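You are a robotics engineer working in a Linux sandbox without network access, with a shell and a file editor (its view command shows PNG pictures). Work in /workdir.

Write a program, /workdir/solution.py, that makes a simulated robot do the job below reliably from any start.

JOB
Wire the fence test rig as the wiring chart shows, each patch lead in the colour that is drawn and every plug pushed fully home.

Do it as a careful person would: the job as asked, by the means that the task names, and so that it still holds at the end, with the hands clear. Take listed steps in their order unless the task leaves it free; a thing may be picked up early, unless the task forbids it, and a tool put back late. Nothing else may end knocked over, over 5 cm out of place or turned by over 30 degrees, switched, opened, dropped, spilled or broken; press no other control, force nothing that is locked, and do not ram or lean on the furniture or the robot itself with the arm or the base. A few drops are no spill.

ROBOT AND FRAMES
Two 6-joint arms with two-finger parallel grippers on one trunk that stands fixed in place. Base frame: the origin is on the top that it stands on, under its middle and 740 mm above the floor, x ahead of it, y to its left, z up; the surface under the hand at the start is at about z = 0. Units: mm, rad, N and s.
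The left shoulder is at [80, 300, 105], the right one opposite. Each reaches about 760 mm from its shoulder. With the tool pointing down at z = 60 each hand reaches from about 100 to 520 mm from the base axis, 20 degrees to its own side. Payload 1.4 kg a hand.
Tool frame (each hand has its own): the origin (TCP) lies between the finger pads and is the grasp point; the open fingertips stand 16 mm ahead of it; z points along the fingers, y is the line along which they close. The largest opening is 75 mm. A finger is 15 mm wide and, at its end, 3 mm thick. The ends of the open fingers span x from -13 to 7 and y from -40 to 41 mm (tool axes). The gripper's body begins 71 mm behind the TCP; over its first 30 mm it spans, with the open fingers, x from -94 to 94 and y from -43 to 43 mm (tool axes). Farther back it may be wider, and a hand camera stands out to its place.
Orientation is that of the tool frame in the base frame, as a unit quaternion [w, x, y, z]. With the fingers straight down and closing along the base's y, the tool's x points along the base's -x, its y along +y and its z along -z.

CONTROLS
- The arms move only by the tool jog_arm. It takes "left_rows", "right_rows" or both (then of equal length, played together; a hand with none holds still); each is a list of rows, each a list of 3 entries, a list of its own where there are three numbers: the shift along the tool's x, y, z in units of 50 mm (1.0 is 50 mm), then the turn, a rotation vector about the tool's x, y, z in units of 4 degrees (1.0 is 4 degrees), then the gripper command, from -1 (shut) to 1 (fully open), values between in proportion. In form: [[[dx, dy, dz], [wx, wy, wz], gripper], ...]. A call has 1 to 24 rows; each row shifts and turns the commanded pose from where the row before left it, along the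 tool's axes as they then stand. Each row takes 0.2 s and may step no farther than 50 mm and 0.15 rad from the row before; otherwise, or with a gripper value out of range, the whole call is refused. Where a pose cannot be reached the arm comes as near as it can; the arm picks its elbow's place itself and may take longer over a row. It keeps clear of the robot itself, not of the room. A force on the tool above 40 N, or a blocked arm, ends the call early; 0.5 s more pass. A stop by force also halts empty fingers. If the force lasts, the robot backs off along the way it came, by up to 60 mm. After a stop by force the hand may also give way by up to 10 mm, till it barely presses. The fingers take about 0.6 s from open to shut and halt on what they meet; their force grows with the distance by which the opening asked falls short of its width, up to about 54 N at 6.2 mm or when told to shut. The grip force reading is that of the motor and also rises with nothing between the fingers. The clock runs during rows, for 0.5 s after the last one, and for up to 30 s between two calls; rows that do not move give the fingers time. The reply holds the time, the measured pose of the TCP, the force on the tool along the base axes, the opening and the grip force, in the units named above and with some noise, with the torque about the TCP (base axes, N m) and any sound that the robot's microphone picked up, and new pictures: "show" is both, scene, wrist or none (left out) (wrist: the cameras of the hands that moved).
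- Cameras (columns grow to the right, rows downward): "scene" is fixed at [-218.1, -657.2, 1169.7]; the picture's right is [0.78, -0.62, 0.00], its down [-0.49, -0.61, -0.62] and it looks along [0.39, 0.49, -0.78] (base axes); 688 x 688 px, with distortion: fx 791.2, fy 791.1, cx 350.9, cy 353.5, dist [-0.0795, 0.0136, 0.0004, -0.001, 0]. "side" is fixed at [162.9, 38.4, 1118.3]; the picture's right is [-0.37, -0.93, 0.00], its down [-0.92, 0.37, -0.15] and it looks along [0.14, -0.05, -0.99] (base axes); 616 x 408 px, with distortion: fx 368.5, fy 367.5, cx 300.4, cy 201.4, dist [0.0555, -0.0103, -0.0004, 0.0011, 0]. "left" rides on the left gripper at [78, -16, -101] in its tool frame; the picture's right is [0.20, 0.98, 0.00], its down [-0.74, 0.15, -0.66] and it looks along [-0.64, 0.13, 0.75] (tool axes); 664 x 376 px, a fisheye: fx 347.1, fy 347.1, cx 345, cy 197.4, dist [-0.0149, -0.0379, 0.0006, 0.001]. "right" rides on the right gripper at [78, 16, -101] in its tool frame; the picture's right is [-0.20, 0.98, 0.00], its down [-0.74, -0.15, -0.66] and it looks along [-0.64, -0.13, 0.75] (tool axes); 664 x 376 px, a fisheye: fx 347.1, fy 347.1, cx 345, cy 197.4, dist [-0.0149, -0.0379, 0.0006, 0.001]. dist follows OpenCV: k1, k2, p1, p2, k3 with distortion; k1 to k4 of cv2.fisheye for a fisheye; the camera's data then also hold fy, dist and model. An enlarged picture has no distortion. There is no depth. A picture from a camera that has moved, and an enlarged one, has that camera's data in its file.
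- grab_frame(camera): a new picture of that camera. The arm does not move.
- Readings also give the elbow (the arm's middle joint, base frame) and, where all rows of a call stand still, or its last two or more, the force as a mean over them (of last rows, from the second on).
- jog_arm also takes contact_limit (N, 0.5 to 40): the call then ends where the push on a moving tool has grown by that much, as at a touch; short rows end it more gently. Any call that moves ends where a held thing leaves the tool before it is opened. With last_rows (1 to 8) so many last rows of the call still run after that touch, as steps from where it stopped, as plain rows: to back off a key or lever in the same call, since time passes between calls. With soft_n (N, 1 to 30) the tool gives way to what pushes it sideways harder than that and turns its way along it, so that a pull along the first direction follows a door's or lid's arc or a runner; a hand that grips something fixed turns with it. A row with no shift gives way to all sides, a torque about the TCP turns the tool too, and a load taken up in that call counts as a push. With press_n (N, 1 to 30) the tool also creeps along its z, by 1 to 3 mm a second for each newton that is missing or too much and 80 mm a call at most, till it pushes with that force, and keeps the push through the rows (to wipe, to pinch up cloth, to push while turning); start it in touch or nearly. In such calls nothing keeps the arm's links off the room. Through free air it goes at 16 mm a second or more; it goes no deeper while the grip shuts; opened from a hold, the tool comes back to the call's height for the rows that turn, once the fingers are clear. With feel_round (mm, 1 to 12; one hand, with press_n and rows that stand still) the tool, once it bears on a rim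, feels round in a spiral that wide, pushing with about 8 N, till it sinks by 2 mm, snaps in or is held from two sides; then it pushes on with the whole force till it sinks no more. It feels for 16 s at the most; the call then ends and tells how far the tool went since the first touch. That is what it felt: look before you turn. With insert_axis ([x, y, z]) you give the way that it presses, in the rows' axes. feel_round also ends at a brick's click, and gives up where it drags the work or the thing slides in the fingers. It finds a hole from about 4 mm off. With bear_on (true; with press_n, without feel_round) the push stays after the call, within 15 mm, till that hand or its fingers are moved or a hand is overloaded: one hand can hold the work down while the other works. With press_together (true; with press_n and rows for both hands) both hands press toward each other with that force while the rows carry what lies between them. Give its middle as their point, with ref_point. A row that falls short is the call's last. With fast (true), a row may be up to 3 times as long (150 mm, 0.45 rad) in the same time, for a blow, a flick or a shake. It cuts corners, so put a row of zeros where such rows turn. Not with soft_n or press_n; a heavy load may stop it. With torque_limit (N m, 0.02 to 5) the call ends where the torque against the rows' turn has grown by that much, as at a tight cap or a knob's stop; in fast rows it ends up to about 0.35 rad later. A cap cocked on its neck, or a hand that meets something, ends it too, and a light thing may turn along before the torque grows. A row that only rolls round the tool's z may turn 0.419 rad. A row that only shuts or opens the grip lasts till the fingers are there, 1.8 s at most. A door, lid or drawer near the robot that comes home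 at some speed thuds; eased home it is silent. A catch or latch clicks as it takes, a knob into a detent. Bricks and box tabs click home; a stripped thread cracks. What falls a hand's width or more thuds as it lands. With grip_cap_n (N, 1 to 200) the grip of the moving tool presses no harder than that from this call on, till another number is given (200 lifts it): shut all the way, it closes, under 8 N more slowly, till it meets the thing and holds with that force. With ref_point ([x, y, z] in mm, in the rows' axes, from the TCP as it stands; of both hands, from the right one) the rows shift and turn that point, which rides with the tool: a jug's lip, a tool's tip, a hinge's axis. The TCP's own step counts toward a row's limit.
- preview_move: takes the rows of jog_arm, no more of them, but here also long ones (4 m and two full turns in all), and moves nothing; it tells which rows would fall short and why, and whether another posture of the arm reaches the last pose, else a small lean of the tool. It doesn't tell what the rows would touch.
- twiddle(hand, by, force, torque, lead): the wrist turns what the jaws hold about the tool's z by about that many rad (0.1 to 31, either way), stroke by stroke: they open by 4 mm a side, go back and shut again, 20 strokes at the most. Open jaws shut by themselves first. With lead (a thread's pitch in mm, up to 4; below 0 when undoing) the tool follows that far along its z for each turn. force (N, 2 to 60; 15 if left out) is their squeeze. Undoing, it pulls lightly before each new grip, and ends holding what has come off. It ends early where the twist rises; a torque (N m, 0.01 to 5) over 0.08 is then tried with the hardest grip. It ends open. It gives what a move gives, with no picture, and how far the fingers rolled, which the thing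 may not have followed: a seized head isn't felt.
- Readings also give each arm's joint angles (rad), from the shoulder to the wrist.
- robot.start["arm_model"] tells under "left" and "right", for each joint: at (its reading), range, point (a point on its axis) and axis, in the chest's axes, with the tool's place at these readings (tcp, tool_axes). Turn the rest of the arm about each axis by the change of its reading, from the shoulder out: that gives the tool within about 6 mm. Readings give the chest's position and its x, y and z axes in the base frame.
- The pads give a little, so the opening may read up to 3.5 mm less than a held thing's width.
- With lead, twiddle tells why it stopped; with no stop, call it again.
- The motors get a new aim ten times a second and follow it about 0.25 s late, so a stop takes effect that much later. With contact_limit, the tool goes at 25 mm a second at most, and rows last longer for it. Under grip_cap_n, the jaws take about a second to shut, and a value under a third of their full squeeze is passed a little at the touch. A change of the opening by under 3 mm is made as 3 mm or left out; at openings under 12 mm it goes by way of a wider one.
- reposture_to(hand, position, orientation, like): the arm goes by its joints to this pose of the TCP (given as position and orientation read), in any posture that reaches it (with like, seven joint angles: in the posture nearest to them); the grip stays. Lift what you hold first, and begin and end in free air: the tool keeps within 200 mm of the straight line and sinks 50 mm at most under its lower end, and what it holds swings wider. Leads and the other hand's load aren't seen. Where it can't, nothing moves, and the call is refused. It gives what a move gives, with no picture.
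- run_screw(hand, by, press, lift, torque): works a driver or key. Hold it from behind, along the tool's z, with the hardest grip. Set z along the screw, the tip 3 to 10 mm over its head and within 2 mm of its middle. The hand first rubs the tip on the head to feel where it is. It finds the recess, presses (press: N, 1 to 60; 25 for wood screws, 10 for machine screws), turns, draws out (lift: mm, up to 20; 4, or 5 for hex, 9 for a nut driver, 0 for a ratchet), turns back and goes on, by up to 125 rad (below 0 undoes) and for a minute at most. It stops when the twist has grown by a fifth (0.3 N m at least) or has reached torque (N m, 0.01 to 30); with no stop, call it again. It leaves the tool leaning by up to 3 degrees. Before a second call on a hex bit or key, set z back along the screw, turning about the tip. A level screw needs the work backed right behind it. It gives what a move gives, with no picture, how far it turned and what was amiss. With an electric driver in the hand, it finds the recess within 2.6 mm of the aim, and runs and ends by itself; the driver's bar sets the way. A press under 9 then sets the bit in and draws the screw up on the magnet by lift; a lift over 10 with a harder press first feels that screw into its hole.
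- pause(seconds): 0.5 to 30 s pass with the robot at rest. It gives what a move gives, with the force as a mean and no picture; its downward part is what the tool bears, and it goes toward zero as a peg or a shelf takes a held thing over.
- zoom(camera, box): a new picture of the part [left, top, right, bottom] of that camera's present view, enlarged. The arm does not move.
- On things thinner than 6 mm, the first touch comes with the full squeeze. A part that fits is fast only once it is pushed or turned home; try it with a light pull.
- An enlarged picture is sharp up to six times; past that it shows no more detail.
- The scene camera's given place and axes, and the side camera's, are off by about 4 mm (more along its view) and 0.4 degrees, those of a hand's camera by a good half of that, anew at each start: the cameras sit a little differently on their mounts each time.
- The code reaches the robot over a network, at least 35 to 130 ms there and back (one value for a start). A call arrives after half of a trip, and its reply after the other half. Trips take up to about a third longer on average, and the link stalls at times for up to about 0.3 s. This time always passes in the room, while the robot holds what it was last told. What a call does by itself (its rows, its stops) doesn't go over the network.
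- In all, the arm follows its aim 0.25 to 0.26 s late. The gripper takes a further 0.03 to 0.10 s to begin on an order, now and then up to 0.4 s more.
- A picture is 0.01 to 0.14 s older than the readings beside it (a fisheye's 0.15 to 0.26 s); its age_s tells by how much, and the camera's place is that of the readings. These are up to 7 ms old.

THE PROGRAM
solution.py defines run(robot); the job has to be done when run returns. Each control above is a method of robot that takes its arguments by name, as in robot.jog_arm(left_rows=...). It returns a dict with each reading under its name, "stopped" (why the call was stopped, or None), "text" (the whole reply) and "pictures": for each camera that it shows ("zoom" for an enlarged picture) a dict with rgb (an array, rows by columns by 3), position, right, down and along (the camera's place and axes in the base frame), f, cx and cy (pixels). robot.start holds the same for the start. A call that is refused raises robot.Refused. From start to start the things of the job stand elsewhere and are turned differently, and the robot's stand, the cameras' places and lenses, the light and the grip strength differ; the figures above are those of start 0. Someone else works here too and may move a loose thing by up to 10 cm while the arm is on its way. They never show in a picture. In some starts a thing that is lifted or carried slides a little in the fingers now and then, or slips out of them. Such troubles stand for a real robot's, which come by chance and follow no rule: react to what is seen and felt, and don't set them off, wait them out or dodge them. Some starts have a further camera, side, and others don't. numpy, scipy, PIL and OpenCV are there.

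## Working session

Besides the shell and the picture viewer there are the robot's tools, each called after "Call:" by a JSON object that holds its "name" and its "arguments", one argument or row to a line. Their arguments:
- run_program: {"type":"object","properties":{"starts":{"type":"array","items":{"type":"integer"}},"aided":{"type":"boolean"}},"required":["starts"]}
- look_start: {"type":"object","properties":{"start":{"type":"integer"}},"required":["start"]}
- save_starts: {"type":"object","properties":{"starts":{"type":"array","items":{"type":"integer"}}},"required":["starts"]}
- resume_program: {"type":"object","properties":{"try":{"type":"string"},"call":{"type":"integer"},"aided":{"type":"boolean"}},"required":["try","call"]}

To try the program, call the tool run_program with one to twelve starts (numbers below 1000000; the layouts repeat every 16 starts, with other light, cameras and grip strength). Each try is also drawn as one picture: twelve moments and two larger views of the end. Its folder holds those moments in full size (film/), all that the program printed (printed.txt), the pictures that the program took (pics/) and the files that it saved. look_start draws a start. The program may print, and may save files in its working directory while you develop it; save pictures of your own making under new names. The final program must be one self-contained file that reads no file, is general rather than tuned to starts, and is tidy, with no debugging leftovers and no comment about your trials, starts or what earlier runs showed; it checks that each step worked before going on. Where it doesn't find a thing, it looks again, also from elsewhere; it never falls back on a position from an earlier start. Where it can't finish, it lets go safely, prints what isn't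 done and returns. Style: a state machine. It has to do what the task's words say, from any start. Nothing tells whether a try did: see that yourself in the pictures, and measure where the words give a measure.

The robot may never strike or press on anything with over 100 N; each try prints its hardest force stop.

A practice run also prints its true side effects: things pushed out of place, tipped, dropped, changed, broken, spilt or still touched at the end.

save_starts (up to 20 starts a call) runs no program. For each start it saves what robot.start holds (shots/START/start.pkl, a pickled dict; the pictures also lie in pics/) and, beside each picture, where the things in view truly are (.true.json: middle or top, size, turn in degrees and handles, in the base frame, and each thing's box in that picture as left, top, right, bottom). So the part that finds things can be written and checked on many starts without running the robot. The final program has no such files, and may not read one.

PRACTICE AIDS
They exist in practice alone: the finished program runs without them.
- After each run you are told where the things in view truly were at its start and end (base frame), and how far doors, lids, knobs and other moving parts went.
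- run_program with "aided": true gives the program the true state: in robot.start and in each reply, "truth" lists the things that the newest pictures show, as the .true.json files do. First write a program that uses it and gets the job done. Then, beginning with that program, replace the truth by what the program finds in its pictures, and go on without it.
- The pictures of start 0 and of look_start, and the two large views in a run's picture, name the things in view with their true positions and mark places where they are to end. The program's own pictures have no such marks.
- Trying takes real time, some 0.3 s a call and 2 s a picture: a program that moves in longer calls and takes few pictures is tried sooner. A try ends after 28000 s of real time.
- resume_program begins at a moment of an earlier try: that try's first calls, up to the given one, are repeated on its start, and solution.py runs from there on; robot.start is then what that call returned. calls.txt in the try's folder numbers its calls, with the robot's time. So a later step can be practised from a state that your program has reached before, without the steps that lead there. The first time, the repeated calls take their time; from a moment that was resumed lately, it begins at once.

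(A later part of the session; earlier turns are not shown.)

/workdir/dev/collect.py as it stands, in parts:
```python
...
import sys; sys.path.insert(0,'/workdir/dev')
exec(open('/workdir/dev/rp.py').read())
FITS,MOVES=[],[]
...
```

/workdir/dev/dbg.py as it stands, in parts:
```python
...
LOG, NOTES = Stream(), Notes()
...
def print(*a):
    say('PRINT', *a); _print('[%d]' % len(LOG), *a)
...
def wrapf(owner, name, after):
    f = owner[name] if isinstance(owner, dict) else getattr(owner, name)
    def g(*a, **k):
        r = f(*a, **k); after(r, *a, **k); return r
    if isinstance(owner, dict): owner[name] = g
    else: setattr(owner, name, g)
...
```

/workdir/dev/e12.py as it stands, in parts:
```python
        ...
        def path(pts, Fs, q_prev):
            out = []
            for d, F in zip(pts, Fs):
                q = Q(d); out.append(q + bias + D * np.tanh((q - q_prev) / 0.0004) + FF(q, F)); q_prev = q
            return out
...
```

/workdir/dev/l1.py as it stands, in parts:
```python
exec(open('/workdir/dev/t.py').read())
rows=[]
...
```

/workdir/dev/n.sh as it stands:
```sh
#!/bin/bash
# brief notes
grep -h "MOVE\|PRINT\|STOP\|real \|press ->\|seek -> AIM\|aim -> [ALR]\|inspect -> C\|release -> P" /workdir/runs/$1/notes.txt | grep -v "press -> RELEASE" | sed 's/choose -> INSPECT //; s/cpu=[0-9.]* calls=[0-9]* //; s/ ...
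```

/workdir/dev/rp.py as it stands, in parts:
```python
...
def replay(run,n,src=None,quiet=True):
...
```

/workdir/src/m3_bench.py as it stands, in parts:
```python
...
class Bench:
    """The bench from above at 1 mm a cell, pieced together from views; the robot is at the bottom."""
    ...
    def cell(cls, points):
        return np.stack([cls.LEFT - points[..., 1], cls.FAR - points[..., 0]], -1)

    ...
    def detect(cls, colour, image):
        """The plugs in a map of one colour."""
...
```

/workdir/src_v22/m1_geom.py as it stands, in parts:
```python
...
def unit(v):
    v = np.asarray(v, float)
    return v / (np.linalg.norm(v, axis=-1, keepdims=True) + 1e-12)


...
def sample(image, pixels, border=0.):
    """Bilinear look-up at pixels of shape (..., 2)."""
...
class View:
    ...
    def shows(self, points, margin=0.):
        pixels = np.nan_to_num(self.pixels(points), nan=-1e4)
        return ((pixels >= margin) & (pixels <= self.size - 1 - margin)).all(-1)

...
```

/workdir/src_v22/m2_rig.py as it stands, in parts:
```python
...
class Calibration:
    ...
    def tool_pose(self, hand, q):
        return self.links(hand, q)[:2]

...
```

Call:
{"name": "run_program", "arguments": {
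  "starts": [32,33,34,35,36,37,39,41]
}}

```text
start 32: the program ran to its end; ended at 1858 s after 803 calls; force stops 0; side effects: none; picture: runs/023_start32/film.png
truly, at the start (base frame, mm): red patch lead middle [206.0, 272.0, 3.0]; red plug middle [314.0, 252.0, 7.0], turned -114.0 degrees; red plug middle [294.0, 207.0, 7.0], turned -114.0 degrees; black patch lead middle [282.0, 417.0, 3.0]; black plug middle [393.0, 415.0, 7.0], turned -104.0 degrees; black plug middle [380.0, 366.0, 7.0], turned -104.0 degrees; red patch lead middle [230.0, -12.0, 5.0]; red plug middle [322.0, 47.0, 7.0], turned -68.0 degrees; red plug middle [339.0, 4.0, 7.0], turned -73.0 degrees; black patch lead middle [270.0, 125.0, 3.0]; black plug middle [370.0, 172.0, 7.0], turned -78.0 degrees; black plug middle [381.0, 124.0, 7.0], turned -78.0 degrees; red patch lead middle [252.0, -293.0, 6.0]; red plug middle [349.0, -243.0, 7.0], turned -74.0 degrees; red plug middle [362.0, -284.0, 8.0], turned -77.0 degrees; black patch lead middle [247.0, -49.0, 3.0]
truly, at the end (base frame, mm): red patch lead middle [323.0, 200.0, 18.0]; red plug middle [414.0, 312.0, 35.0], turned -90.0 degrees; red plug middle [414.0, 90.0, 35.0], turned -90.0 degrees; black patch lead middle [323.0, 167.0, 19.0]; black plug middle [414.0, 278.0, 35.0], turned -90.0 degrees; black plug middle [414.0, 56.0, 35.0], turned -90.0 degrees; red patch lead middle [315.0, 111.0, 18.0]; red plug middle [414.0, 202.0, 35.0], turned -89.0 degrees; red plug middle [414.0, 22.0, 35.0], turned -91.0 degrees; black patch lead middle [315.0, 76.0, 19.0]; black plug middle [414.0, 168.0, 35.0], turned -90.0 degrees; black plug middle [414.0, -12.0, 35.0], turned -90.0 degrees; red patch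 lead middle [311.0, -121.0, 20.0]; red plug middle [414.0, -46.0, 35.0], turned -90.0 degrees; red plug middle [414.0, -193.0, 35.0], turned -90.0 degrees; black patch lead middle [308.0, -121.0, 17.0]
[803] The rig is wired as the chart shows.

start 33: the program ran to its end; ended at 1420 s after 662 calls; force stops 0; side effects: none; picture: runs/023_start33/film.png
truly, at the start (base frame, mm): red patch lead middle [321.0, 219.0, 3.0]; red plug middle [425.0, 256.0, 7.0], turned -84.0 degrees; red plug middle [430.0, 207.0, 7.0], turned -79.0 degrees; black patch lead middle [228.0, 287.0, 3.0]; black plug middle [307.0, 365.0, 7.0], turned -59.0 degrees; black plug middle [333.0, 322.0, 7.0], turned -59.0 degrees; red patch lead middle [283.0, 15.0, 3.0]; red plug middle [385.0, 57.0, 7.0], turned -81.0 degrees; red plug middle [393.0, 8.0, 7.0], turned -81.0 degrees; black patch lead middle [275.0, 145.0, 3.0]; black plug middle [382.0, 170.0, 7.0], turned -89.0 degrees; black plug middle [383.0, 120.0, 7.0], turned -91.0 degrees; red patch lead middle [311.0, -309.0, 3.0]; red plug middle [407.0, -255.0, 7.0], turned -74.0 degrees; red plug middle [421.0, -303.0, 7.0], turned -74.0 degrees; black patch lead middle [287.0, -84.0, 3.0]
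truly, at the end (base frame, mm): red patch lead middle [365.0, 112.0, 18.0]; red plug middle [464.0, 202.0, 35.0], turned -90.0 degrees; red plug middle [464.0, 22.0, 35.0], turned -90.0 degrees; black patch lead middle [372.0, 167.0, 20.0]; black plug middle [464.0, 278.0, 35.0], turned -90.0 degrees; black plug middle [464.0, 56.0, 35.0], turned -90.0 degrees; red patch lead middle [372.0, 200.0, 20.0]; red plug middle [464.0, 312.0, 35.0], turned -90.0 degrees; red plug middle [464.0, 90.0, 35.0], turned -90.0 degrees; black patch lead middle [366.0, 77.0, 18.0]; black plug middle [464.0, 168.0, 35.0], turned -90.0 degrees; black plug middle [464.0, -12.0, 35.0], turned -90.0 degrees; red patch lead middle [362.0, -126.0, 20.0]; red plug middle [464.0, -46.0, 35.0], turned -90.0 degrees; red plug middle [464.0, -193.0, 35.0], turned -90.0 degrees; black patch lead middle [362.0, -99.0, 18.0]
[662] The rig is wired as the chart shows.

start 34: the program ran to its end; ended at 1751 s after 810 calls; force stops 1, the hardest at 40 N; side effects: none; picture: runs/023_start34/film.png
truly, at the start (base frame, mm): red patch lead middle [258.0, 108.0, 4.0]; red plug middle [326.0, 197.0, 7.0], turned -49.0 degrees; red plug middle [356.0, 156.0, 7.0], turned -52.0 degrees; black patch lead middle [273.0, 272.0, 3.0]; black plug middle [373.0, 319.0, 7.0], turned -78.0 degrees; black plug middle [383.0, 270.0, 7.0], turned -78.0 degrees; red patch lead middle [315.0, -26.0, 4.0]; red plug middle [419.0, 14.0, 7.0], turned -81.0 degrees; red plug middle [424.0, -37.0, 7.0], turned -84.0 degrees; black patch lead middle [315.0, 97.0, 3.0]; black plug middle [424.0, 119.0, 7.0], turned -92.0 degrees; black plug middle [422.0, 70.0, 7.0], turned -92.0 degrees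; red patch lead middle [303.0, -372.0, 3.0]; red plug middle [390.0, -305.0, 7.0], turned -65.0 degrees; red plug middle [411.0, -350.0, 7.0], turned -65.0 degrees; black patch lead middle [277.0, -88.0, 4.0]
truly, at the end (base frame, mm): red patch lead middle [365.0, 61.0, 18.0]; red plug middle [464.0, 152.0, 35.0], turned -90.0 degrees; red plug middle [464.0, -28.0, 35.0], turned -90.0 degrees; black patch lead middle [372.0, 117.0, 20.0]; black plug middle [464.0, 228.0, 35.0], turned -90.0 degrees; black plug middle [464.0, 6.0, 35.0], turned -90.0 degrees; red patch lead middle [372.0, 150.0, 20.0]; red plug middle [464.0, 262.0, 35.0], turned -90.0 degrees; red plug middle [464.0, 40.0, 35.0], turned -90.0 degrees; black patch lead middle [366.0, 28.0, 17.0]; black plug middle [464.0, 118.0, 35.0], turned -90.0 degrees; black plug middle [464.0, -62.0, 35.0], turned -90.0 degrees; red patch lead middle [499.0, -537.0, 3.0]; red plug middle [610.0, -531.0, 8.0], turned -102.0 degrees; red plug middle [595.0, -598.0, 8.0], turned -112.0 degrees; black patch lead middle [358.0, -171.0, 18.0]
[810] Not wired: OUT + to ENERGISER + (red)

start 35: the program ran to its end; ended at 1696 s after 752 calls; force stops 0; side effects: none; picture: runs/023_start35/film.png
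truly, at the start (base frame, mm): red patch lead middle [259.0, 262.0, 3.0]; red plug middle [361.0, 303.0, 7.0], turned -81.0 degrees; red plug middle [369.0, 254.0, 7.0], turned -84.0 degrees; black patch lead middle [384.0, 388.0, 3.0]; black plug middle [456.0, 471.0, 7.0], turned -54.0 degrees; black plug middle [485.0, 430.0, 7.0], turned -54.0 degrees; red patch lead middle [321.0, 67.0, 4.0]; red plug middle [429.0, 86.0, 7.0], turned -90.0 degrees; red plug middle [429.0, 36.0, 7.0], turned -90.0 degrees; black patch lead middle [267.0, 187.0, 3.0]; black plug middle [376.0, 204.0, 7.0], turned -97.0 degrees; black plug middle [371.0, 154.0, 7.0], turned -94.0 degrees; red patch lead middle [179.0, -144.0, 3.0]; red plug middle [289.0, -132.0, 7.0], turned -97.0 degrees; red plug middle [283.0, -182.0, 7.0], turned -97.0 degrees; black patch lead middle [227.0, 63.0, 3.0]
truly, at the end (base frame, mm): red patch lead middle [366.0, 162.0, 18.0]; red plug middle [464.0, 252.0, 35.0], turned -90.0 degrees; red plug middle [464.0, 72.0, 35.0], turned -90.0 degrees; black patch lead middle [372.0, 217.0, 19.0]; black plug middle [464.0, 328.0, 35.0], turned -90.0 degrees; black plug middle [464.0, 106.0, 35.0], turned -90.0 degrees; red patch lead middle [372.0, 250.0, 20.0]; red plug middle [464.0, 362.0, 35.0], turned -90.0 degrees; red plug middle [464.0, 140.0, 35.0], turned -90.0 degrees; black patch lead middle [366.0, 127.0, 17.0]; black plug middle [464.0, 218.0, 35.0], turned -90.0 degrees; black plug middle [464.0, 38.0, 35.0], turned -90.0 degrees; red patch lead middle [361.0, -66.0, 21.0]; red plug middle [464.0, 4.0, 35.0], turned -90.0 degrees; red plug middle [464.0, -143.0, 35.0], turned -90.0 degrees; black patch lead middle [359.0, -67.0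, 18.0]
[752] The rig is wired as the chart shows.

start 36: the program ran to its end; ended at 1317 s after 612 calls; force stops 0; side effects: none; picture: runs/023_start36/film.png
truly, at the start (base frame, mm): red patch lead middle [287.0, 109.0, 3.0]; red plug middle [392.0, 142.0, 7.0], turned -86.0 degrees; red plug middle [396.0, 92.0, 7.0], turned -86.0 degrees; black patch lead middle [233.0, 267.0, 3.0]; black plug middle [341.0, 248.0, 7.0], turned -113.0 degrees; black plug middle [322.0, 202.0, 7.0], turned -113.0 degrees; red patch lead middle [298.0, -81.0, 3.0]; red plug middle [397.0, -33.0, 7.0], turned -77.0 degrees; red plug middle [408.0, -81.0, 7.0], turned -77.0 degrees; black patch lead middle [304.0, 34.0, 3.0]; black plug middle [412.0, 58.0, 7.0], turned -91.0 degrees; black plug middle [411.0, 8.0, 7.0], turned -91.0 degrees; red patch lead middle [297.0, -343.0, 3.0]; red plug middle [407.0, -356.0, 7.0], turned -110.0 degrees; red plug middle [390.0, -403.0, 7.0], turned -110.0 degrees; black patch lead middle [302.0, -212.0, 3.0]
truly, at the end (base frame, mm): red patch lead middle [368.0, 11.0, 16.0]; red plug middle [464.0, 102.0, 35.0], turned -90.0 degrees; red plug middle [464.0, -78.0, 35.0], turned -90.0 degrees; black patch lead middle [372.0, 68.0, 20.0]; black plug middle [464.0, 178.0, 35.0], turned -90.0 degrees; black plug middle [464.0, -44.0, 35.0], turned -90.0 degrees; red patch lead middle [372.0, 100.0, 20.0]; red plug middle [464.0, 212.0, 35.0], turned -90.0 degrees; red plug middle [464.0, -10.0, 35.0], turned -90.0 degrees; black patch lead middle [366.0, -23.0, 17.0]; black plug middle [464.0, 68.0, 35.0], turned -90.0 degrees; black plug middle [464.0, -112.0, 35.0], turned -90.0 degrees; red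 patch lead middle [361.0, -218.0, 20.0]; red plug middle [464.0, -146.0, 35.0], turned -90.0 degrees; red plug middle [464.0, -293.0, 35.0], turned -91.0 degrees; black patch lead middle [358.0, -218.0, 17.0]
[612] The rig is wired as the chart shows.

start 37: the program ran to its end; ended at 1357 s after 633 calls; force stops 0; side effects: none; picture: runs/023_start37/film.png
truly, at the start (base frame, mm): red patch lead middle [218.0, 160.0, 3.0]; red plug middle [326.0, 185.0, 7.0], turned -90.0 degrees; red plug middle [326.0, 135.0, 7.0], turned -90.0 degrees; black patch lead middle [291.0, 292.0, 3.0]; black plug middle [393.0, 333.0, 7.0], turned -82.0 degrees; black plug middle [401.0, 283.0, 7.0], turned -82.0 degrees; red patch lead middle [279.0, -28.0, 3.0]; red plug middle [388.0, -9.0, 7.0], turned -93.0 degrees; red plug middle [385.0, -59.0, 7.0], turned -93.0 degrees; black patch lead middle [320.0, 83.0, 3.0]; black plug middle [430.0, 88.0, 7.0], turned -101.0 degrees; black plug middle [421.0, 39.0, 7.0], turned -101.0 degrees; red patch lead middle [310.0, -337.0, 3.0]; red plug middle [404.0, -296.0, 7.0], turned -67.0 degrees; red plug middle [424.0, -342.0, 7.0], turned -67.0 degrees; black patch lead middle [287.0, -155.0, 3.0]
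truly, at the end (base frame, mm): red patch lead middle [366.0, 61.0, 18.0]; red plug middle [464.0, 152.0, 35.0], turned -90.0 degrees; red plug middle [464.0, -28.0, 35.0], turned -90.0 degrees; black patch lead middle [372.0, 117.0, 20.0]; black plug middle [464.0, 228.0, 35.0], turned -90.0 degrees; black plug middle [464.0, 6.0, 35.0], turned -90.0 degrees; red patch lead middle [361.0, -170.0, 21.0]; red plug middle [464.0, -96.0, 35.0], turned -90.0 degrees; red plug middle [464.0, -243.0, 35.0], turned -90.0 degrees; black patch lead middle [366.0, 27.0, 18.0]; black plug middle [464.0, 118.0, 35.0], turned -90.0 degrees; black plug middle [464.0, -62.0, 35.0], turned -90.0 degrees; red patch lead middle [373.0, 155.0, 20.0]; red plug middle [464.0, 262.0, 35.0], turned -90.0 degrees; red plug middle [464.0, 40.0, 35.0], turned -90.0 degrees; black patch lead middle [358.0, -171.0, 18.0]
[633] The rig is wired as the chart shows.

start 39: the program ran to its end; ended at 2038 s after 887 calls; force stops 1, the hardest at 40 N; side effects: none; picture: runs/023_start39/film.png
truly, at the start (base frame, mm): red patch lead middle [190.0, 301.0, 4.0]; red plug middle [286.0, 351.0, 7.0], turned -76.0 degrees; red plug middle [302.0, 306.0, 8.0], turned -78.0 degrees; black patch lead middle [294.0, 377.0, 3.0]; black plug middle [383.0, 356.0, 7.0], turned -90.0 degrees; black plug middle [383.0, 306.0, 7.0], turned -90.0 degrees; red patch lead middle [254.0, 128.0, 3.0]; red plug middle [364.0, 141.0, 7.0], turned -96.0 degrees; red plug middle [358.0, 92.0, 7.0], turned -96.0 degrees; black patch lead middle [184.0, 270.0, 4.0]; black plug middle [310.0, 249.0, 7.0], turned -108.0 degrees; black plug middle [245.0, 193.0, 8.0], turned -117.0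 degrees; red patch lead middle [211.0, -146.0, 4.0]; red plug middle [319.0, -162.0, 8.0], turned -109.0 degrees; red plug middle [302.0, -210.0, 7.0], turned -114.0 degrees; black patch lead middle [265.0, 39.0, 3.0]
truly, at the end (base frame, mm): red patch lead middle [317.0, 219.0, 23.0]; red plug middle [414.0, 122.0, 35.0], turned 90.0 degrees; red plug middle [414.0, 302.0, 35.0], turned 89.0 degrees; black patch lead middle [327.0, 275.0, 19.0]; black plug middle [414.0, 378.0, 35.0], turned -89.0 degrees; black plug middle [414.0, 156.0, 35.0], turned -90.0 degrees; red patch lead middle [311.0, -21.0, 21.0]; red plug middle [414.0, 54.0, 35.0], turned -90.0 degrees; red plug middle [414.0, -93.0, 35.0], turned -90.0 degrees; black patch lead middle [315.0, 177.0, 21.0]; black plug middle [414.0, 268.0, 35.0], turned -90.0 degrees; black plug middle [414.0, 88.0, 35.0], turned -90.0 degrees; red patch lead middle [323.0, 300.0, 18.0]; red plug middle [414.0, 412.0, 35.0], turned -90.0 degrees; red plug middle [414.0, 190.0, 35.0], turned -90.0 degrees; black patch lead middle [308.0, -21.0, 17.0]
[535] Could not make out a red plug
[619] aim: the left arm was stopped
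[619] Lost hold of a black plug
[798] Could not make out a black plug
[806] Could not make out a black plug
[887] The rig is wired as the chart shows.

start 41: the program ran to its end; ended at 1674 s after 738 calls; force stops 0; side effects: none; picture: runs/023_start41/film.png
truly, at the start (base frame, mm): red patch lead middle [252.0, 243.0, 3.0]; red plug middle [360.0, 265.0, 7.0], turned -92.0 degrees; red plug middle [359.0, 215.0, 7.0], turned -92.0 degrees; black patch lead middle [296.0, 340.0, 3.0]; black plug middle [405.0, 355.0, 7.0], turned -96.0 degrees; black plug middle [400.0, 305.0, 7.0], turned -96.0 degrees; red patch lead middle [280.0, 44.0, 3.0]; red plug middle [389.0, 62.0, 7.0], turned -94.0 degrees; red plug middle [386.0, 12.0, 7.0], turned -94.0 degrees; black patch lead middle [232.0, 126.0, 3.0]; black plug middle [341.0, 147.0, 7.0], turned -93.0 degrees; black plug middle [338.0, 97.0, 7.0], turned -93.0 degrees; red patch lead middle [303.0, -334.0, 3.0]; red plug middle [390.0, -266.0, 7.0], turned -65.0 degrees; red plug middle [411.0, -311.0, 7.0], turned -65.0 degrees; black patch lead middle [306.0, -65.0, 5.0]
truly, at the end (base frame, mm): red patch lead middle [366.0, 112.0, 18.0]; red plug middle [464.0, 202.0, 35.0], turned -90.0 degrees; red plug middle [464.0, 22.0, 35.0], turned -90.0 degrees; black patch lead middle [372.0, 167.0, 19.0]; black plug middle [464.0, 278.0, 35.0], turned -90.0 degrees; black plug middle [464.0, 56.0, 35.0], turned -90.0 degrees; red patch lead middle [372.0, 201.0, 21.0]; red plug middle [464.0, 312.0, 35.0], turned -90.0 degrees; red plug middle [464.0, 90.0, 35.0], turned -90.0 degrees; black patch lead middle [366.0, 79.0, 18.0]; black plug middle [464.0, 168.0, 35.0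], turned -90.0 degrees; black plug middle [464.0, -12.0, 35.0], turned -90.0 degrees; red patch lead middle [361.0, -120.0, 20.0]; red plug middle [464.0, -46.0, 35.0], turned -90.0 degrees; red plug middle [464.0, -193.0, 35.0], turned -90.0 degrees; black patch lead middle [359.0, -117.0, 17.0]
[738] The rig is wired as the chart shows.
```

```bash
cd /workdir; cp -r src src_v23; export OMP_NUM_THREADS=1; bash dev/n.sh 023_start34; awk -F'[][]' '$2>=690' runs/023_start34/notes.txt | grep -v "settle\|slide" | cut -c1-160 | head -50
```

```text
[69] t=134 MOVE 1: right red end 0 u=565 hd=26 -> None RELAY u=795 d=-130 hd=1 tilt 0.7 False
[128] t=291 MOVE 2: right yellow end 1 u=520 hd=-6 -> METER FENCE 
[152] t=347 MOVE 3: right yellow end 0 u=474 hd=52 -> ENERGISER FENCE 
[175] t=397 MOVE 4: right green end 0 u=701 hd=16 -> ENERGISER EARTH 
[200] t=452 MOVE 5: right green end 1 u=741 hd=-49 -> METER EARTH 
[223] t=500 MOVE 6: left red end 1 u=296 hd=8 -> None RELAY u=-115 d=150 hd=1 tilt 0.7 False
[249] t=565 MOVE 7: right black end 1 u=403 hd=-45 -> ENERGISER - 
[284] t=633 MOVE 8: right black end 0 u=365 hd=23 -> OUT - 
[307] t=677 MOVE 9: right red end 0 u=66 hd=43 -> None RELAY u=264 d=270 hd=52 tilt 0.7 False
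[331] t=735 MOVE 10: left black end 0 u=143 hd=0 -> BATTERY - 
[355] t=781 MOVE 11: left black end 1 u=199 hd=-1 -> BAT - 
[379] t=826 MOVE 12: right red end 1 u=311 hd=53 -> None RELAY u=148 d=192 hd=-22 tilt 0.7 False
[401] t=892 MOVE 13: left red end 0 u=111 hd=-12 -> None RELAY u=75 d=158 hd=1 tilt 0.7 False
[419] t=936 MOVE 14: left red end 1 u=149 hd=-23 -> BAT + 
[445] t=984 MOVE 15: left red end 0 u=69 hd=74 -> BATTERY + 
[449] inspect -> CHOOSE t=993 
[449] t=993 MOVE 16: right red end 0 u=73 hd=74 -> None shift u=98 d=91 hd=37 tilt 0.7 False
[469] t=1033 MOVE 17: left red end 0 u=93 hd=53 -> BATTERY + 
[494] t=1084 MOVE 18: left black end 1 u=-5 hd=13 -> None RELAY u=120 d=182 hd=1 tilt 0.7 False
[516] t=1135 MOVE 19: left black end 1 u=116 hd=-1 -> PV - 
[541] t=1182 MOVE 20: left black end 0 u=51 hd=70 -> SOLAR - 
[566] t=1232 MOVE 21: left red end 1 u=-117 hd=9 -> None RELAY u=134 d=196 hd=24 tilt 0.7 False
[574] STOP stopped in row 1 (left hand): the force on the tool passed its limit at 40 N (the readings are from after the stop) []
[589] t=1284 MOVE 22: left red end 1 u=127 hd=18 -> PV + 
[615] t=1333 MOVE 23: right red end 0 u=75 hd=73 -> None shift u=0 d=127 hd=45 tilt 0.7 False
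[636] t=1380 MOVE 24: left red end 0 u=6 hd=73 -> SOLAR + 
[810] PRINT Not wired: OUT + to ENERGISER + (red)
[810] real 3180 s, cpu 232 s, 367 MB
[716] survey -> CHOOSE t=1546 cpu=10.5 calls=43 
[716] choose -> SURVEY t=1546 cpu=0.3 calls=0 
[764] survey -> CHOOSE t=1644 cpu=11.4 calls=48 
[764] choose -> SURVEY t=1644 cpu=0.1 calls=0 
[809] survey -> CHOOSE t=1747 cpu=11.9 calls=45 
[809] choose -> FINISH t=1747 cpu=0.3 calls=0 
[810] PRINT Not wired: OUT + to ENERGISER + (red)
[810]    left [-1.2 -0.4 -0.2  0.5 -0.2  5.4] [ 0.6 -0.   0.2] [-1.7  4.3  7. ] [-0.   0.3  1.7] [-7.7]
[810]    right [ 0.5 -0.  -0.5 -1.4 -0.2  1.7] [ 0.3 -0.1  0.1] [-3.3  0.4  2.1] [ 0.1 -0.  -0.1] [-4.4]
[810] finish -> DONE t=1751 cpu=0.1 calls=1 [475.3 267.9   0.8] tips 4 posts 106 sightings [9, 9, 8, 5, 4, 8, 4, 5, 4, 6, 11, 12, 6, 5, 8, 9, 6, 7, 8, 10, 6, 4,
[810] real 3180 s, cpu 232 s, 367 MB
```

```bash
cd /workdir; bash dev/n.sh 023_start39; for s in 32 33 35 36 37 41; do echo == $s; bash dev/n.sh 023_start$s | grep -v MOVE; grep -c MOVE runs/023_start$s/notes.txt; grep heard runs/023_start$s/notes.txt | cut -d' ' -f3- | sort | uniq -c | tr '\n' ' '; done
```

```text
[59] t=126 MOVE 1: left red end 1 u=620 hd=-24 -> None RELAY u=-75 d=130 hd=-0 tilt 0.7 False
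[83] t=195 MOVE 2: left yellow end 0 u=467 hd=17 -> None RELAY u=575 d=110 hd=-0 tilt 0.7 False
[105] t=257 MOVE 3: left black end 0 u=371 hd=-14 -> OUT - 
[134] t=328 MOVE 4: right black end 1 u=433 hd=-5 -> ENERGISER - 
[157] t=377 MOVE 5: right yellow end 0 u=577 hd=-15 -> ENERGISER FENCE 
[181] t=430 MOVE 6: right yellow end 1 u=653 hd=-33 -> METER FENCE 
[204] t=478 MOVE 7: right green end 0 u=677 hd=9 -> ENERGISER EARTH 
[227] t=524 MOVE 8: right green end 1 u=724 hd=-43 -> METER EARTH 
[250] t=574 MOVE 9: left red end 1 u=319 hd=-6 -> ENERGISER + 
[274] t=627 MOVE 10: left red end 0 u=290 hd=53 -> OUT + 
[297] t=676 MOVE 11: left black end 0 u=164 hd=-18 -> None RELAY u=209 d=110 hd=-0 tilt 0.3 False
[317] t=727 MOVE 12: right black end 1 u=260 hd=8 -> None RELAY u=336 d=170 hd=52 tilt 0.7 False
[343] t=794 MOVE 13: left red end 1 u=65 hd=74 -> None RELAY u=-115 d=-130 hd=-0 tilt 0.3 False
[373] t=870 MOVE 14: left black end 0 u=57 hd=-0 -> SOLAR - 
[395] t=916 MOVE 15: left black end 1 u=103 hd=-5 -> PV - 
[427] t=984 MOVE 16: left red end 0 u=-134 hd=7 -> None RELAY u=111 d=86 hd=-0 tilt 0.7 False
[448] t=1037 MOVE 17: left red end 0 u=112 hd=-17 -> BATTERY + 
[469] t=1080 MOVE 18: left red end 1 u=171 hd=-20 -> BAT + 
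[492] t=1126 MOVE 19: left red end 1 u=-76 hd=5 -> None RELAY u=34 d=120 hd=-23 tilt 0.7 False
[511] t=1173 MOVE 20: left red end 0 u=-16 hd=-2 -> SOLAR + 
[531] t=1212 MOVE 21: left red end 1 u=71 hd=-24 -> PV + 
[535] PRINT Could not make out a red plug
[541] t=1238 MOVE 22: left red end 1 u=74 hd=-24 -> PV + 
[545] PRINT crossed
[566] t=1294 MOVE 23: right black end 1 u=335 hd=57 -> None RELAY u=307 d=144 hd=-23 tilt 0.7 False
[591] t=1356 MOVE 24: left black end 1 u=303 hd=-14 -> None RELAY u=307 d=144 hd=-23 tilt 0.3 False
[611] t=1403 MOVE 25: left black end 0 u=254 hd=-22 -> BATTERY - 
[618] STOP stopped in row 1 (left hand): the force on the tool passed its limit at 40 N (the readings are from after the stop) []
[619] STOP stopped in row 8 (left hand): the held thing left the tool []
[619] PRINT aim: the left arm was stopped
[619] PRINT Lost hold of a black plug
[642] t=1474 MOVE 26: left black end 1 u=332 hd=-52 -> BAT - 
[668] t=1526 MOVE 27: left black end 0 u=134 hd=26 -> BATTERY - 
[676] aim -> LAY_DOWN t=1544 tip [-58.   13.  -38.8]
[685] t=1564 MOVE 28: left black end 0 u=152 hd=30 -> BATTERY - 
[693] aim -> LAY_DOWN t=1582 tip [-61.  -10.  -34.6]
[703] t=1601 MOVE 29: right black end 0 u=203 hd=75 -> None shift u=156 d=67 hd=36 tilt 0.7 False
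[725] t=1657 MOVE 30: left black end 0 u=153 hd=30 -> BATTERY - 
[733] aim -> LAY_DOWN t=1676 tip [-61.9  -7.5 -35.6]
[743] t=1701 MOVE 31: left black end 0 u=193 hd=72 -> None shift u=156 d=55 hd=36 tilt 0.3 False
[762] t=1749 MOVE 32: left black end 0 u=154 hd=38 -> BATTERY - 
[770] aim -> LAY_DOWN t=1769 tip [-54.5  -4.2 -35.7]
[778] t=1787 MOVE 33: left black end 0 u=193 hd=72 -> None shift u=156 d=55 hd=36 tilt 0.3 False
[794] t=1825 MOVE 34: left black end 0 u=162 hd=52 -> BATTERY - 
[798] PRINT Could not make out a black plug
[802] t=1846 MOVE 35: left black end 0 u=163 hd=50 -> BATTERY - 
[806] PRINT Could not make out a black plug
[811] t=1870 MOVE 36: left black end 0 u=160 hd=38 -> BATTERY - 
[819] aim -> LAY_DOWN t=1888 tip [-59.5  -8.8 -31.4]
[829] t=1906 MOVE 37: left black end 0 u=190 hd=73 -> None shift u=144 d=55 hd=36 tilt 0.3 False
[848] t=1952 MOVE 38: left black end 0 u=150 hd=52 -> BATTERY - 
[887] PRINT The rig is wired as the chart shows.
[887] real 3762 s, cpu 296 s, 379 MB
== 32
[686] PRINT crossed
[686] inspect -> CHOOSE t=1615 
[803] PRINT The rig is wired as the chart shows.
[803] real 3510 s, cpu 236 s, 356 MB
31
     16 snap == 33
[662] PRINT The rig is wired as the chart shows.
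[662] real 2742 s, cpu 197 s, 371 MB
25
     16 snap == 35
[244] press -> AIM t=582 
[248] aim -> AIM t=586 tip [-10.3  -2.2  -5.3]
[350] seek -> AIM t=814 tip [-10.8   2.8   3. ]
[752] PRINT The rig is wired as the chart shows.
[752] real 3249 s, cpu 253 s, 398 MB
28
     16 snap == 36
[494] aim -> LAY_DOWN t=1086 tip [-67.3 148.6 -27.3]
[612] PRINT The rig is wired as the chart shows.
[612] real 2536 s, cpu 175 s, 371 MB
23
     16 snap == 37
[633] PRINT The rig is wired as the chart shows.
[633] real 2667 s, cpu 192 s, 341 MB
24
     16 snap == 41
[133] seek -> AIM t=299 tip [-12.2  -0.3  -3.3]
[738] PRINT The rig is wired as the chart shows.
[738] real 3203 s, cpu 236 s, 375 MB
28
     16 snap 
```

```bash
cd /workdir; cat dev/tops.py dev/fits.py dev/rp.py; ls runs/023_start34/top_*; awk -F'[][]' '$2>=60 && $2<=130' runs/023_start34/notes.txt | grep -v "settle" | cut -c1-160 | head -50
```

```text
import sys,glob,cv2,numpy as np
run=sys.argv[1]; a,b=int(sys.argv[2]),int(sys.argv[3]); x0,x1=(int(sys.argv[4]),int(sys.argv[5])) if len(sys.argv)>4 else (0,1408)
r0,r1=(int(sys.argv[6]),int(sys.argv[7])) if len(sys.argv)>6 else (180,672)
sc=float(sys.argv[8]) if len(sys.argv)>8 else 0.64
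fs=[f for f in sorted(glob.glob('/workdir/runs/%s/top_*.jpg'%run)) if f[-8:-4].isdigit() and a<=int(f[-8:-4])<=b]
ims=[]
for f in fs:
    im=cv2.imread(f); t=im[5:28,:190].copy(); im=im[r0:r1,x0:x1].copy(); im[:23,:190]=t; ims.append(cv2.resize(im,None,fx=sc,fy=sc,interpolation=cv2.INTER_AREA))
n=max(1,int(1810//((x1-x0)*sc)))
while len(ims)%n: ims.append(ims[0]*0)
cv2.imwrite('/workdir/v/a.jpg',np.vstack([np.hstack(ims[i:i+n]) for i in range(0,len(ims),n)]),[cv2.IMWRITE_JPEG_QUALITY,90]); print(len(fs))
import sys,cv2,numpy as np
ims=[]
for a in sys.argv[3:]:
    r,n=a.split(':'); im=cv2.imread('/workdir/runs/%s/fit_%04d.jpg'%(r,int(n))); s=int(sys.argv[2]); im=cv2.resize(im,(s,s),interpolation=cv2.INTER_AREA); cv2.putText(im,r,(5,s-8),0,0.6,(0,255,255),2); ims.append(im)
n=int(sys.argv[1])
while len(ims)%n: ims.append(ims[0]*0)
cv2.imwrite('/workdir/v/b.jpg',np.vstack([np.hstack(ims[i:i+n]) for i in range(0,len(ims),n)]),[cv2.IMWRITE_JPEG_QUALITY,90])
"""offline replay: job = replay('015_start7', n) runs the try's own solution.py on its log up to call n"""
import sys,pickle,time,numpy as np,os
class End(Exception): pass
class Dead:
    class Refused(Exception): pass
    start=None
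    def __getattr__(s,n):
        def f(**k): raise End((n,k))
        return f
def replay(run,n,src=None,quiet=True):
    G=sys.modules['__main__'].__dict__
    code=open(src or '/workdir/runs/%s/solution.py'%run).read()
    os.makedirs('/tmp/rp',exist_ok=True); os.chdir('/tmp/rp')
    exec(compile(code,'sol','exec'),G)
    st,L=G['read_log'](run) if 'read_log' in G else pickle.load(open('/workdir/runs/%s/log.pkl'%run,'rb'))
    rec=G['Rec'](Dead(),L[:n]); rec.start=st
    job=G['Job'](rec); G['job']=job
    if 'hook' in G: G['hook']()
    try: job.run()
    except End as e: pass
    os.chdir('/workdir')
    return job
runs/023_start34/top_0069.jpg
runs/023_start34/top_0091.jpg
runs/023_start34/top_0096.jpg
runs/023_start34/top_0128.jpg
runs/023_start34/top_0152.jpg
runs/023_start34/top_0175.jpg
runs/023_start34/top_0200.jpg
runs/023_start34/top_0223.jpg
runs/023_start34/top_0249.jpg
runs/023_start34/top_0272.jpg
runs/023_start34/top_0284.jpg
runs/023_start34/top_0307.jpg
runs/023_start34/top_0331.jpg
runs/023_start34/top_0355.jpg
runs/023_start34/top_0379.jpg
runs/023_start34/top_0401.jpg
runs/023_start34/top_0419.jpg
runs/023_start34/top_0445.jpg
runs/023_start34/top_0449.jpg
runs/023_start34/top_0469.jpg
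runs/023_start34/top_0494.jpg
runs/023_start34/top_0516.jpg
runs/023_start34/top_0541.jpg
runs/023_start34/top_0566.jpg
runs/023_start34/top_0589.jpg
runs/023_start34/top_0615.jpg
runs/023_start34/top_0636.jpg
runs/023_start34/top_0660.jpg
runs/023_start34/top_0673.jpg
runs/023_start34/top_0716.jpg
runs/023_start34/top_0764.jpg
runs/023_start34/top_0809.jpg
[69] survey -> CHOOSE t=134 cpu=5.6 calls=17 
[69] choose -> INSPECT t=134 cpu=7.7 calls=0 MOVE 1: right red end 0 u=565 hd=26 -> None RELAY u=795 d=-130 hd=1 tilt 0.7 False
[74]   fit 0.91 red [ 395.6 -300.5    8.7] moved [-4.9  0.8  1.8] [-2.7 -0.5 -0.3] in hand [  6.8  -1.2 -35.8]
[74] inspect -> GRASP t=152 cpu=0.7 calls=5 
[75]   slide err [-0.1  1.  -1.2] [0.  0.  0.5] tipz 19.2
[76]   slide err [-0.9 -1.2  1.4] [ 0.1  0.1 -0.1] tipz 2.8
[77]   grip 0.0 13.4 59.3
[78]   slide err [-0.3  0.4 -0.1] [ 0.2 -0.4  0.3] tipz 3.3
[78] grasp -> RELAY t=158 cpu=0.0 calls=4 
[83]   slide err [-0.  -0.6  2.3] [-0.  -0.1 -0.3] tipz 6.1
[84]   grip 40.0 40.6 0.1
[85]   slide err [ 0.2 -1.  -2.9] [ 0.1  0.3 -0.1] tipz 29.4
[85] relay -> SURVEY t=182 cpu=0.3 calls=7 
[91] survey -> CHOOSE t=198 cpu=2.6 calls=6 
[91] choose -> SURVEY t=198 cpu=1.1 calls=0 
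[96] survey -> CHOOSE t=212 cpu=2.1 calls=5 
[96] choose -> SURVEY t=212 cpu=1.1 calls=0 
[128] survey -> CHOOSE t=291 cpu=10.7 calls=32 
[128] choose -> INSPECT t=291 cpu=5.1 calls=0 MOVE 2: right yellow end 1 u=520 hd=-6 -> METER FENCE 
```

```bash
cd /workdir; python - <<'EOF'
import cv2,numpy as np
ims=[cv2.resize(cv2.imread('runs/023_start34/top_%04d.jpg'%n),None,fx=0.64,fy=0.64,interpolation=cv2.INTER_AREA) for n in (69,91,128,809)]
cv2.imwrite('v/a.jpg',np.vstack([np.hstack(ims[:2]),np.hstack(ims[2:])]))
EOF
```

```text
(no output)
```

View /workdir/v/a.jpg

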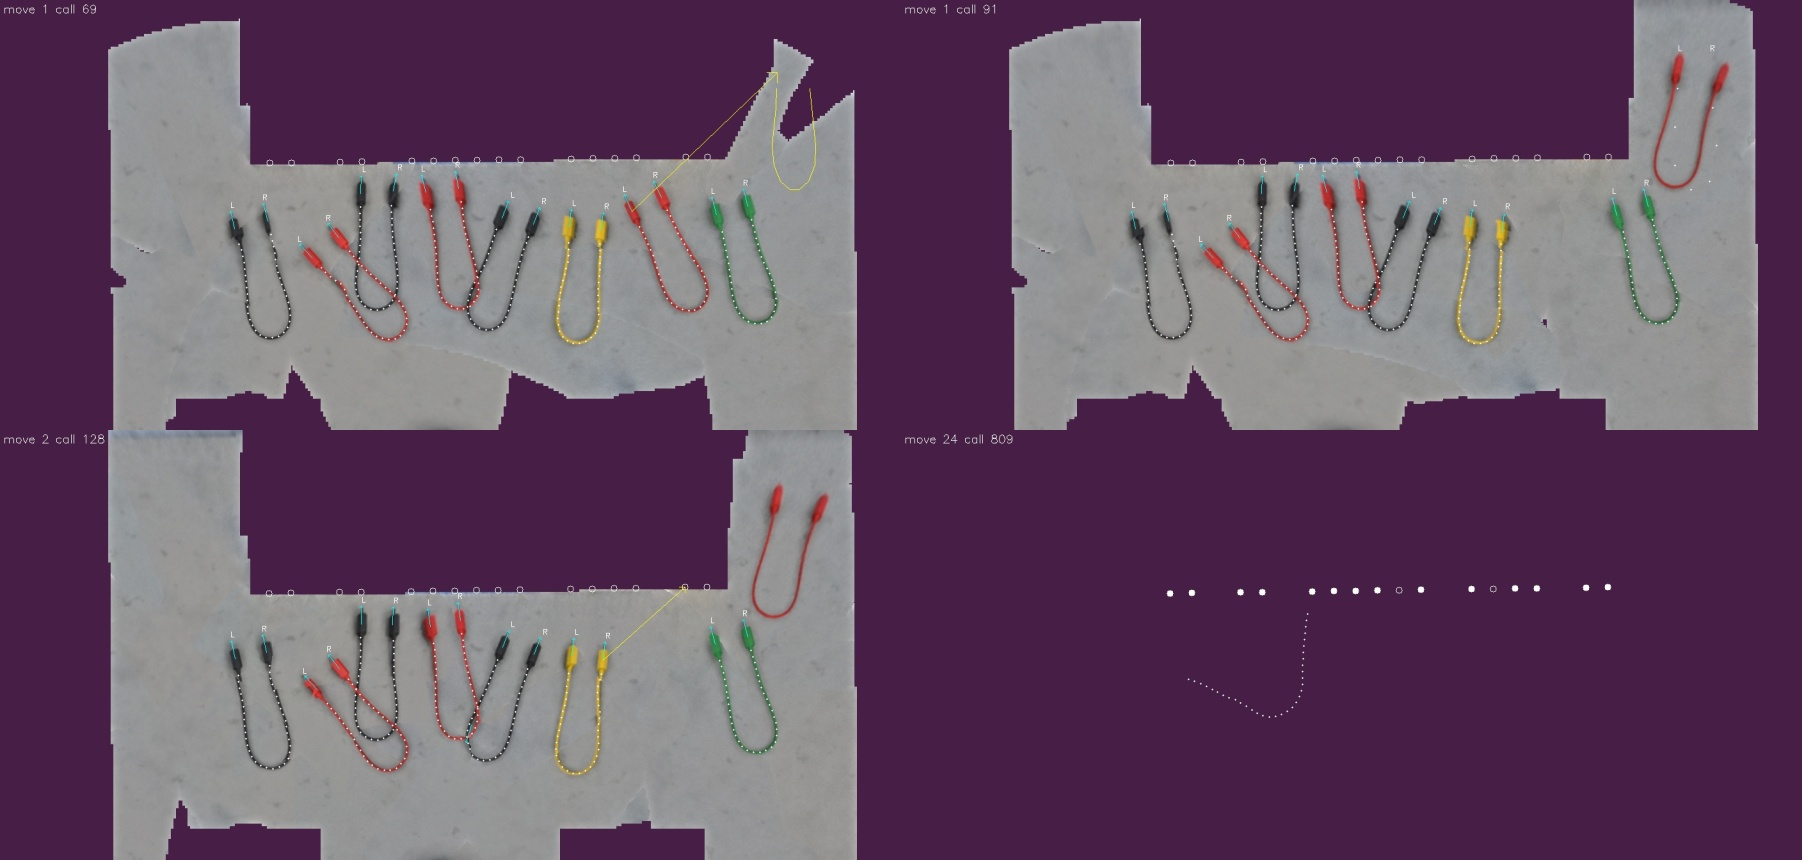

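View /workdir/runs/023_start34/film.png

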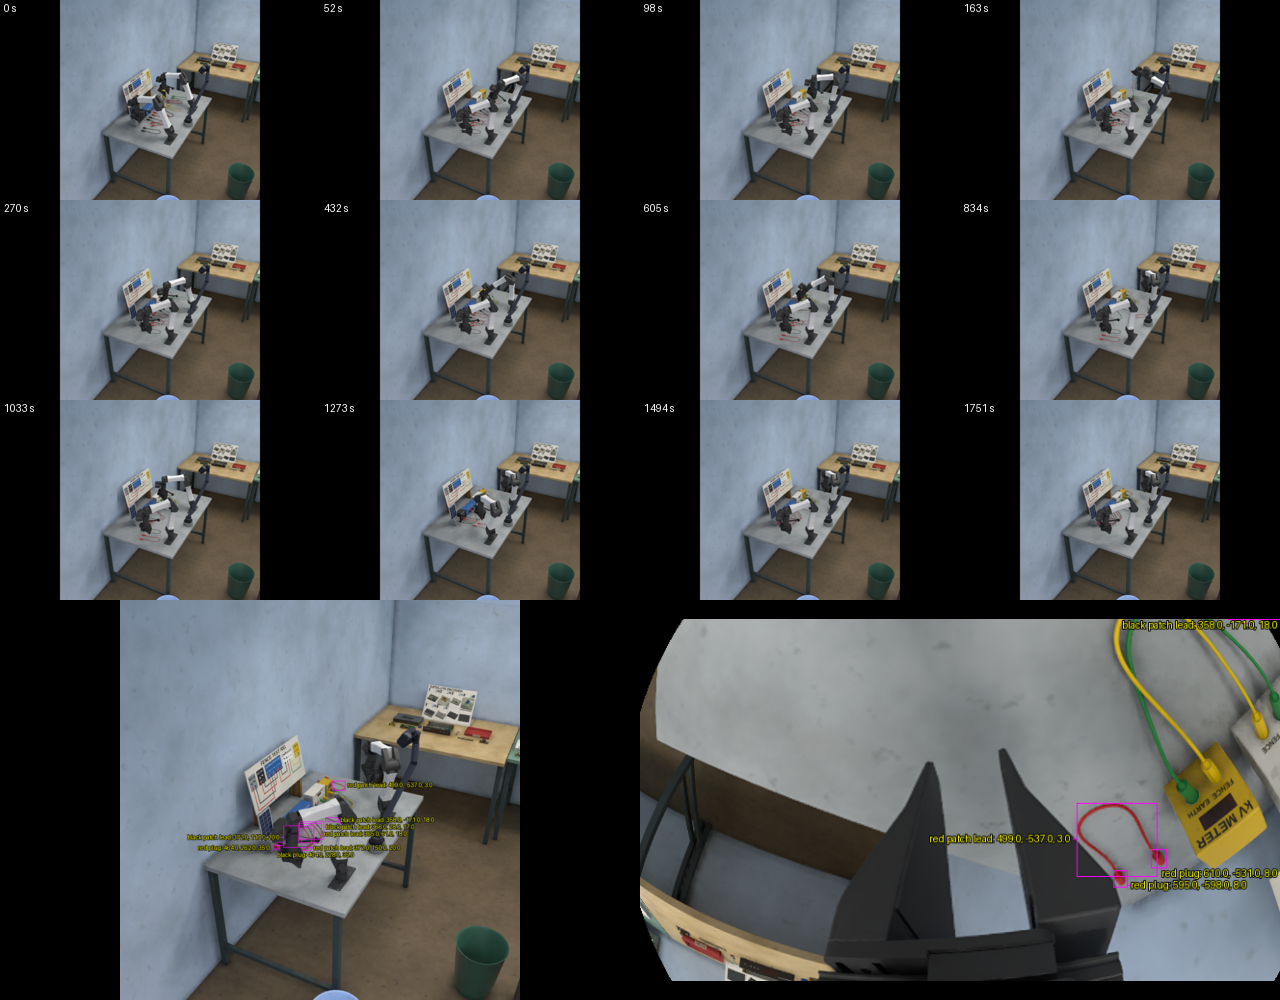

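```bash
cd /workdir; cat > dev/h3.py <<'EOF'
import sys; sys.path.insert(0,'/workdir/dev')
exec(open('/workdir/dev/rp.py').read())
def hook():
    def after(r,s,v):
        if len(LOG)>85:
            tgt=np.array([[610,-531,7.],[595,-598,7.]])
            sys.stderr.write('%d cam %s steep %s shows %s q %s\n'%(len(LOG),v.origin,unit(v.origin-tgt)[:,2].round(2).tolist(),v.shows(tgt),sample(s.quality,s.cell(tgt)).round(2).tolist()))
    wrapf(Bench,'add',after)
job=replay('023_start34',128)
b=job.bench
print([(p.position,p.heading,round(p.score,2)) for p in b.detect('red',b.maps['red'])])
print([(round(q,2),p.position,p.heading,round(p.score,2)) for q,p in b.sighted if p.colour=='red'])
for h,q,pos,w in job.posts:
    if pos[1]<-380: print(h,pos,np.degrees(job.calibration.tool_pose(h,q)[1][:2,0]@[0,-1]),sample(w,(Bench.cell(np.array([[610,-531,7.],[595,-598,7.]]))-7.5)/16).round(2).tolist())
EOF
export OMP_NUM_THREADS=1; python dev/h3.py 2>&1 | cut -c1-600 | tail -60
```

```text
87 cam [ 268.9 -446.5  250.6] steep [0.57, 0.56] shows [ True  True] q [0.23000000417232513, 0.2199999988079071]
89 cam [ 297.  -224.   250.4] steep [0.49, 0.45] shows [ True  True] q [0.23000000417232513, 0.2199999988079071]
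91 cam [ 251.  -463.3  249.9] steep [0.55, 0.55] shows [ True  True] q [0.23000000417232513, 0.2199999988079071]
94 cam [ 64.9  89.3 246.7] steep [0.28, 0.27] shows [ True  True] q [0.23000000417232513, 0.2199999988079071]
96 cam [250.4 106.7 243.2] steep [0.31, 0.29] shows [False False] q [0.23000000417232513, 0.2199999988079071]
98 cam [181.8 107.2 245.4] steep [0.3, 0.28] shows [False False] q [0.0, 0.0]
101 cam [ 199.4 -446.3  250.4] steep [0.5, 0.5] shows [ True  True] q [0.1599999964237213, 0.15000000596046448]
103 cam [ 182.7 -373.2  249. ] steep [0.47, 0.46] shows [ True  True] q [0.1599999964237213, 0.15000000596046448]
106 cam [272.7 358.3 245.9] steep [0.24, 0.23] shows [ True  True] q [0.1599999964237213, 0.15000000596046448]
108 cam [251.2 198.5 244.6] steep [0.28, 0.26] shows [False False] q [0.1599999964237213, 0.15000000596046448]
111 cam [ 226.7 -223.5  249.9] steep [0.44, 0.42] shows [ True  True] q [0.1599999964237213, 0.15000000596046448]
113 cam [ 128.6 -176.   249.1] steep [0.38, 0.36] shows [False False] q [0.1599999964237213, 0.15000000596046448]
116 cam [220.9 314.2 245.8] steep [0.25, 0.24] shows [False False] q [0.1599999964237213, 0.15000000596046448]
119 cam [ 295.6 -404.1  251.5] steep [0.58, 0.57] shows [ True  True] q [0.25, 0.18000000715255737]
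121 cam [197.5 -86.5 251.2] steep [0.37, 0.35] shows [False False] q [0.25, 0.18000000715255737]
124 cam [203.2 539.7 243.1] steep [0.2, 0.19] shows [ True  True] q [0.25, 0.18000000715255737]
126 cam [361.1 317.2 244.2] steep [0.26, 0.24] shows [False False] q [0.25, 0.18000000715255737]
128 cam [136.7  90.  248. ] steep [0.29, 0.28] shows [ True  True] q [0.25, 0.18000000715255737]
[128] [(array([357.4, 157.6,   6.9]), 0.6634299746034606, 1.35), (array([328.1, 198.5,   6.9]), 0.6666817126074227, 1.34), (array([423.4,  16. ,   6.9]), 0.13137167116062193, 1.28), (array([433. , -30.6,   6.9]), 0.13385574212731718, 1.28), (array([ 614.6, -595.7,    6.9]), -0.4249349769081573, 1.26), (array([ 629. , -526.6,    6.9]), -0.22593404161974237, 1.26)]
[128] [(0.66, array([329.1, 201.8,   6.9]), 0.7405338397756883, 1.33), (0.29, array([354.3, 157.3,   6.9]), 0.7401058001368235, 1.32), (0.38, array([428.2,  17.1,   6.9]), 0.11806520844377681, 1.27), (0.32, array([434.8, -33.9,   6.9]), 0.06522990512081259, 1.26), (0.67, array([325.3, 192.9,   6.9]), 0.7413057603221604, 1.34), (0.49, array([354.9, 150.3,   6.9]), 0.6719057643289346, 1.33), (0.92, array([357.5, 157.6,   6.9]), 0.6673279047441085, 1.35), (0.41, array([423.3,  16.1,   6.9]), 0.14663296535898915, 1.27), (0.32, array([428.6, -33.3,   6.9]), 0.18713994854819072, 1.18), (0.64, array(
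[128] right [ 336. -390.  160.] -44.76961385404142 [0.0, 0.0]
[128] right [ 336. -390.  160.] -0.17279158743692133 [0.0, 0.0]
[128] right [ 336. -390.  160.] 44.54406301283036 [0.20999999344348907, 0.1899999976158142]
[128] right [ 336. -480.  160.] -44.771298079319116 [0.2199999988079071, 0.20000000298023224]
[128] right [ 336. -480.  160.] -0.1759073621602077 [0.05000000074505806, 0.0]
[128] right [ 266. -390.  160.] -44.77130704689446 [0.09000000357627869, 0.0]
[128] right [ 266. -390.  160.] -0.17456066917341329 [0.0, 0.0]
[128] right [ 266. -390.  160.] 44.54241093471949 [0.14000000059604645, 0.14000000059604645]
[128] right [ 266. -480.  160.] -44.77306752494911 [0.15000000596046448, 0.14000000059604645]
[128] right [ 266. -480.  160.] -0.17833593682366572 [0.12999999523162842, 0.0]
[128] right [ 266. -570.  160.] -44.77290976253091 [0.17000000178813934, 0.17000000178813934]
[128] right [ 266. -570.  160.] -0.179446889549968 [0.0, 0.0]
[128] right [ 196. -390.  160.] -0.17742678691702096 [0.0, 0.0]
[128] right [ 196. -480.  160.] -44.775052219519985 [0.0, 0.0]
[128] right [ 196. -480.  160.] -0.18126315837103696 [0.0, 0.0]
[128] right [ 196. -570.  160.] -44.77423191373912 [0.11999999731779099, 0.11999999731779099]
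[128] right [ 196. -570.  160.] -0.18170749079114645 [0.0, 0.0]
[128] right [ 126. -480.  160.] -44.77689477863814 [0.0, 0.0]
[128] right [ 126. -480.  160.] -0.1845836292507234 [0.0, 0.0]
[128] right [ 126. -570.  160.] -44.77503022536713 [0.0, 0.0]
[128] right [ 126. -570.  160.] -0.18373078983828295 [0.0, 0.0]
```

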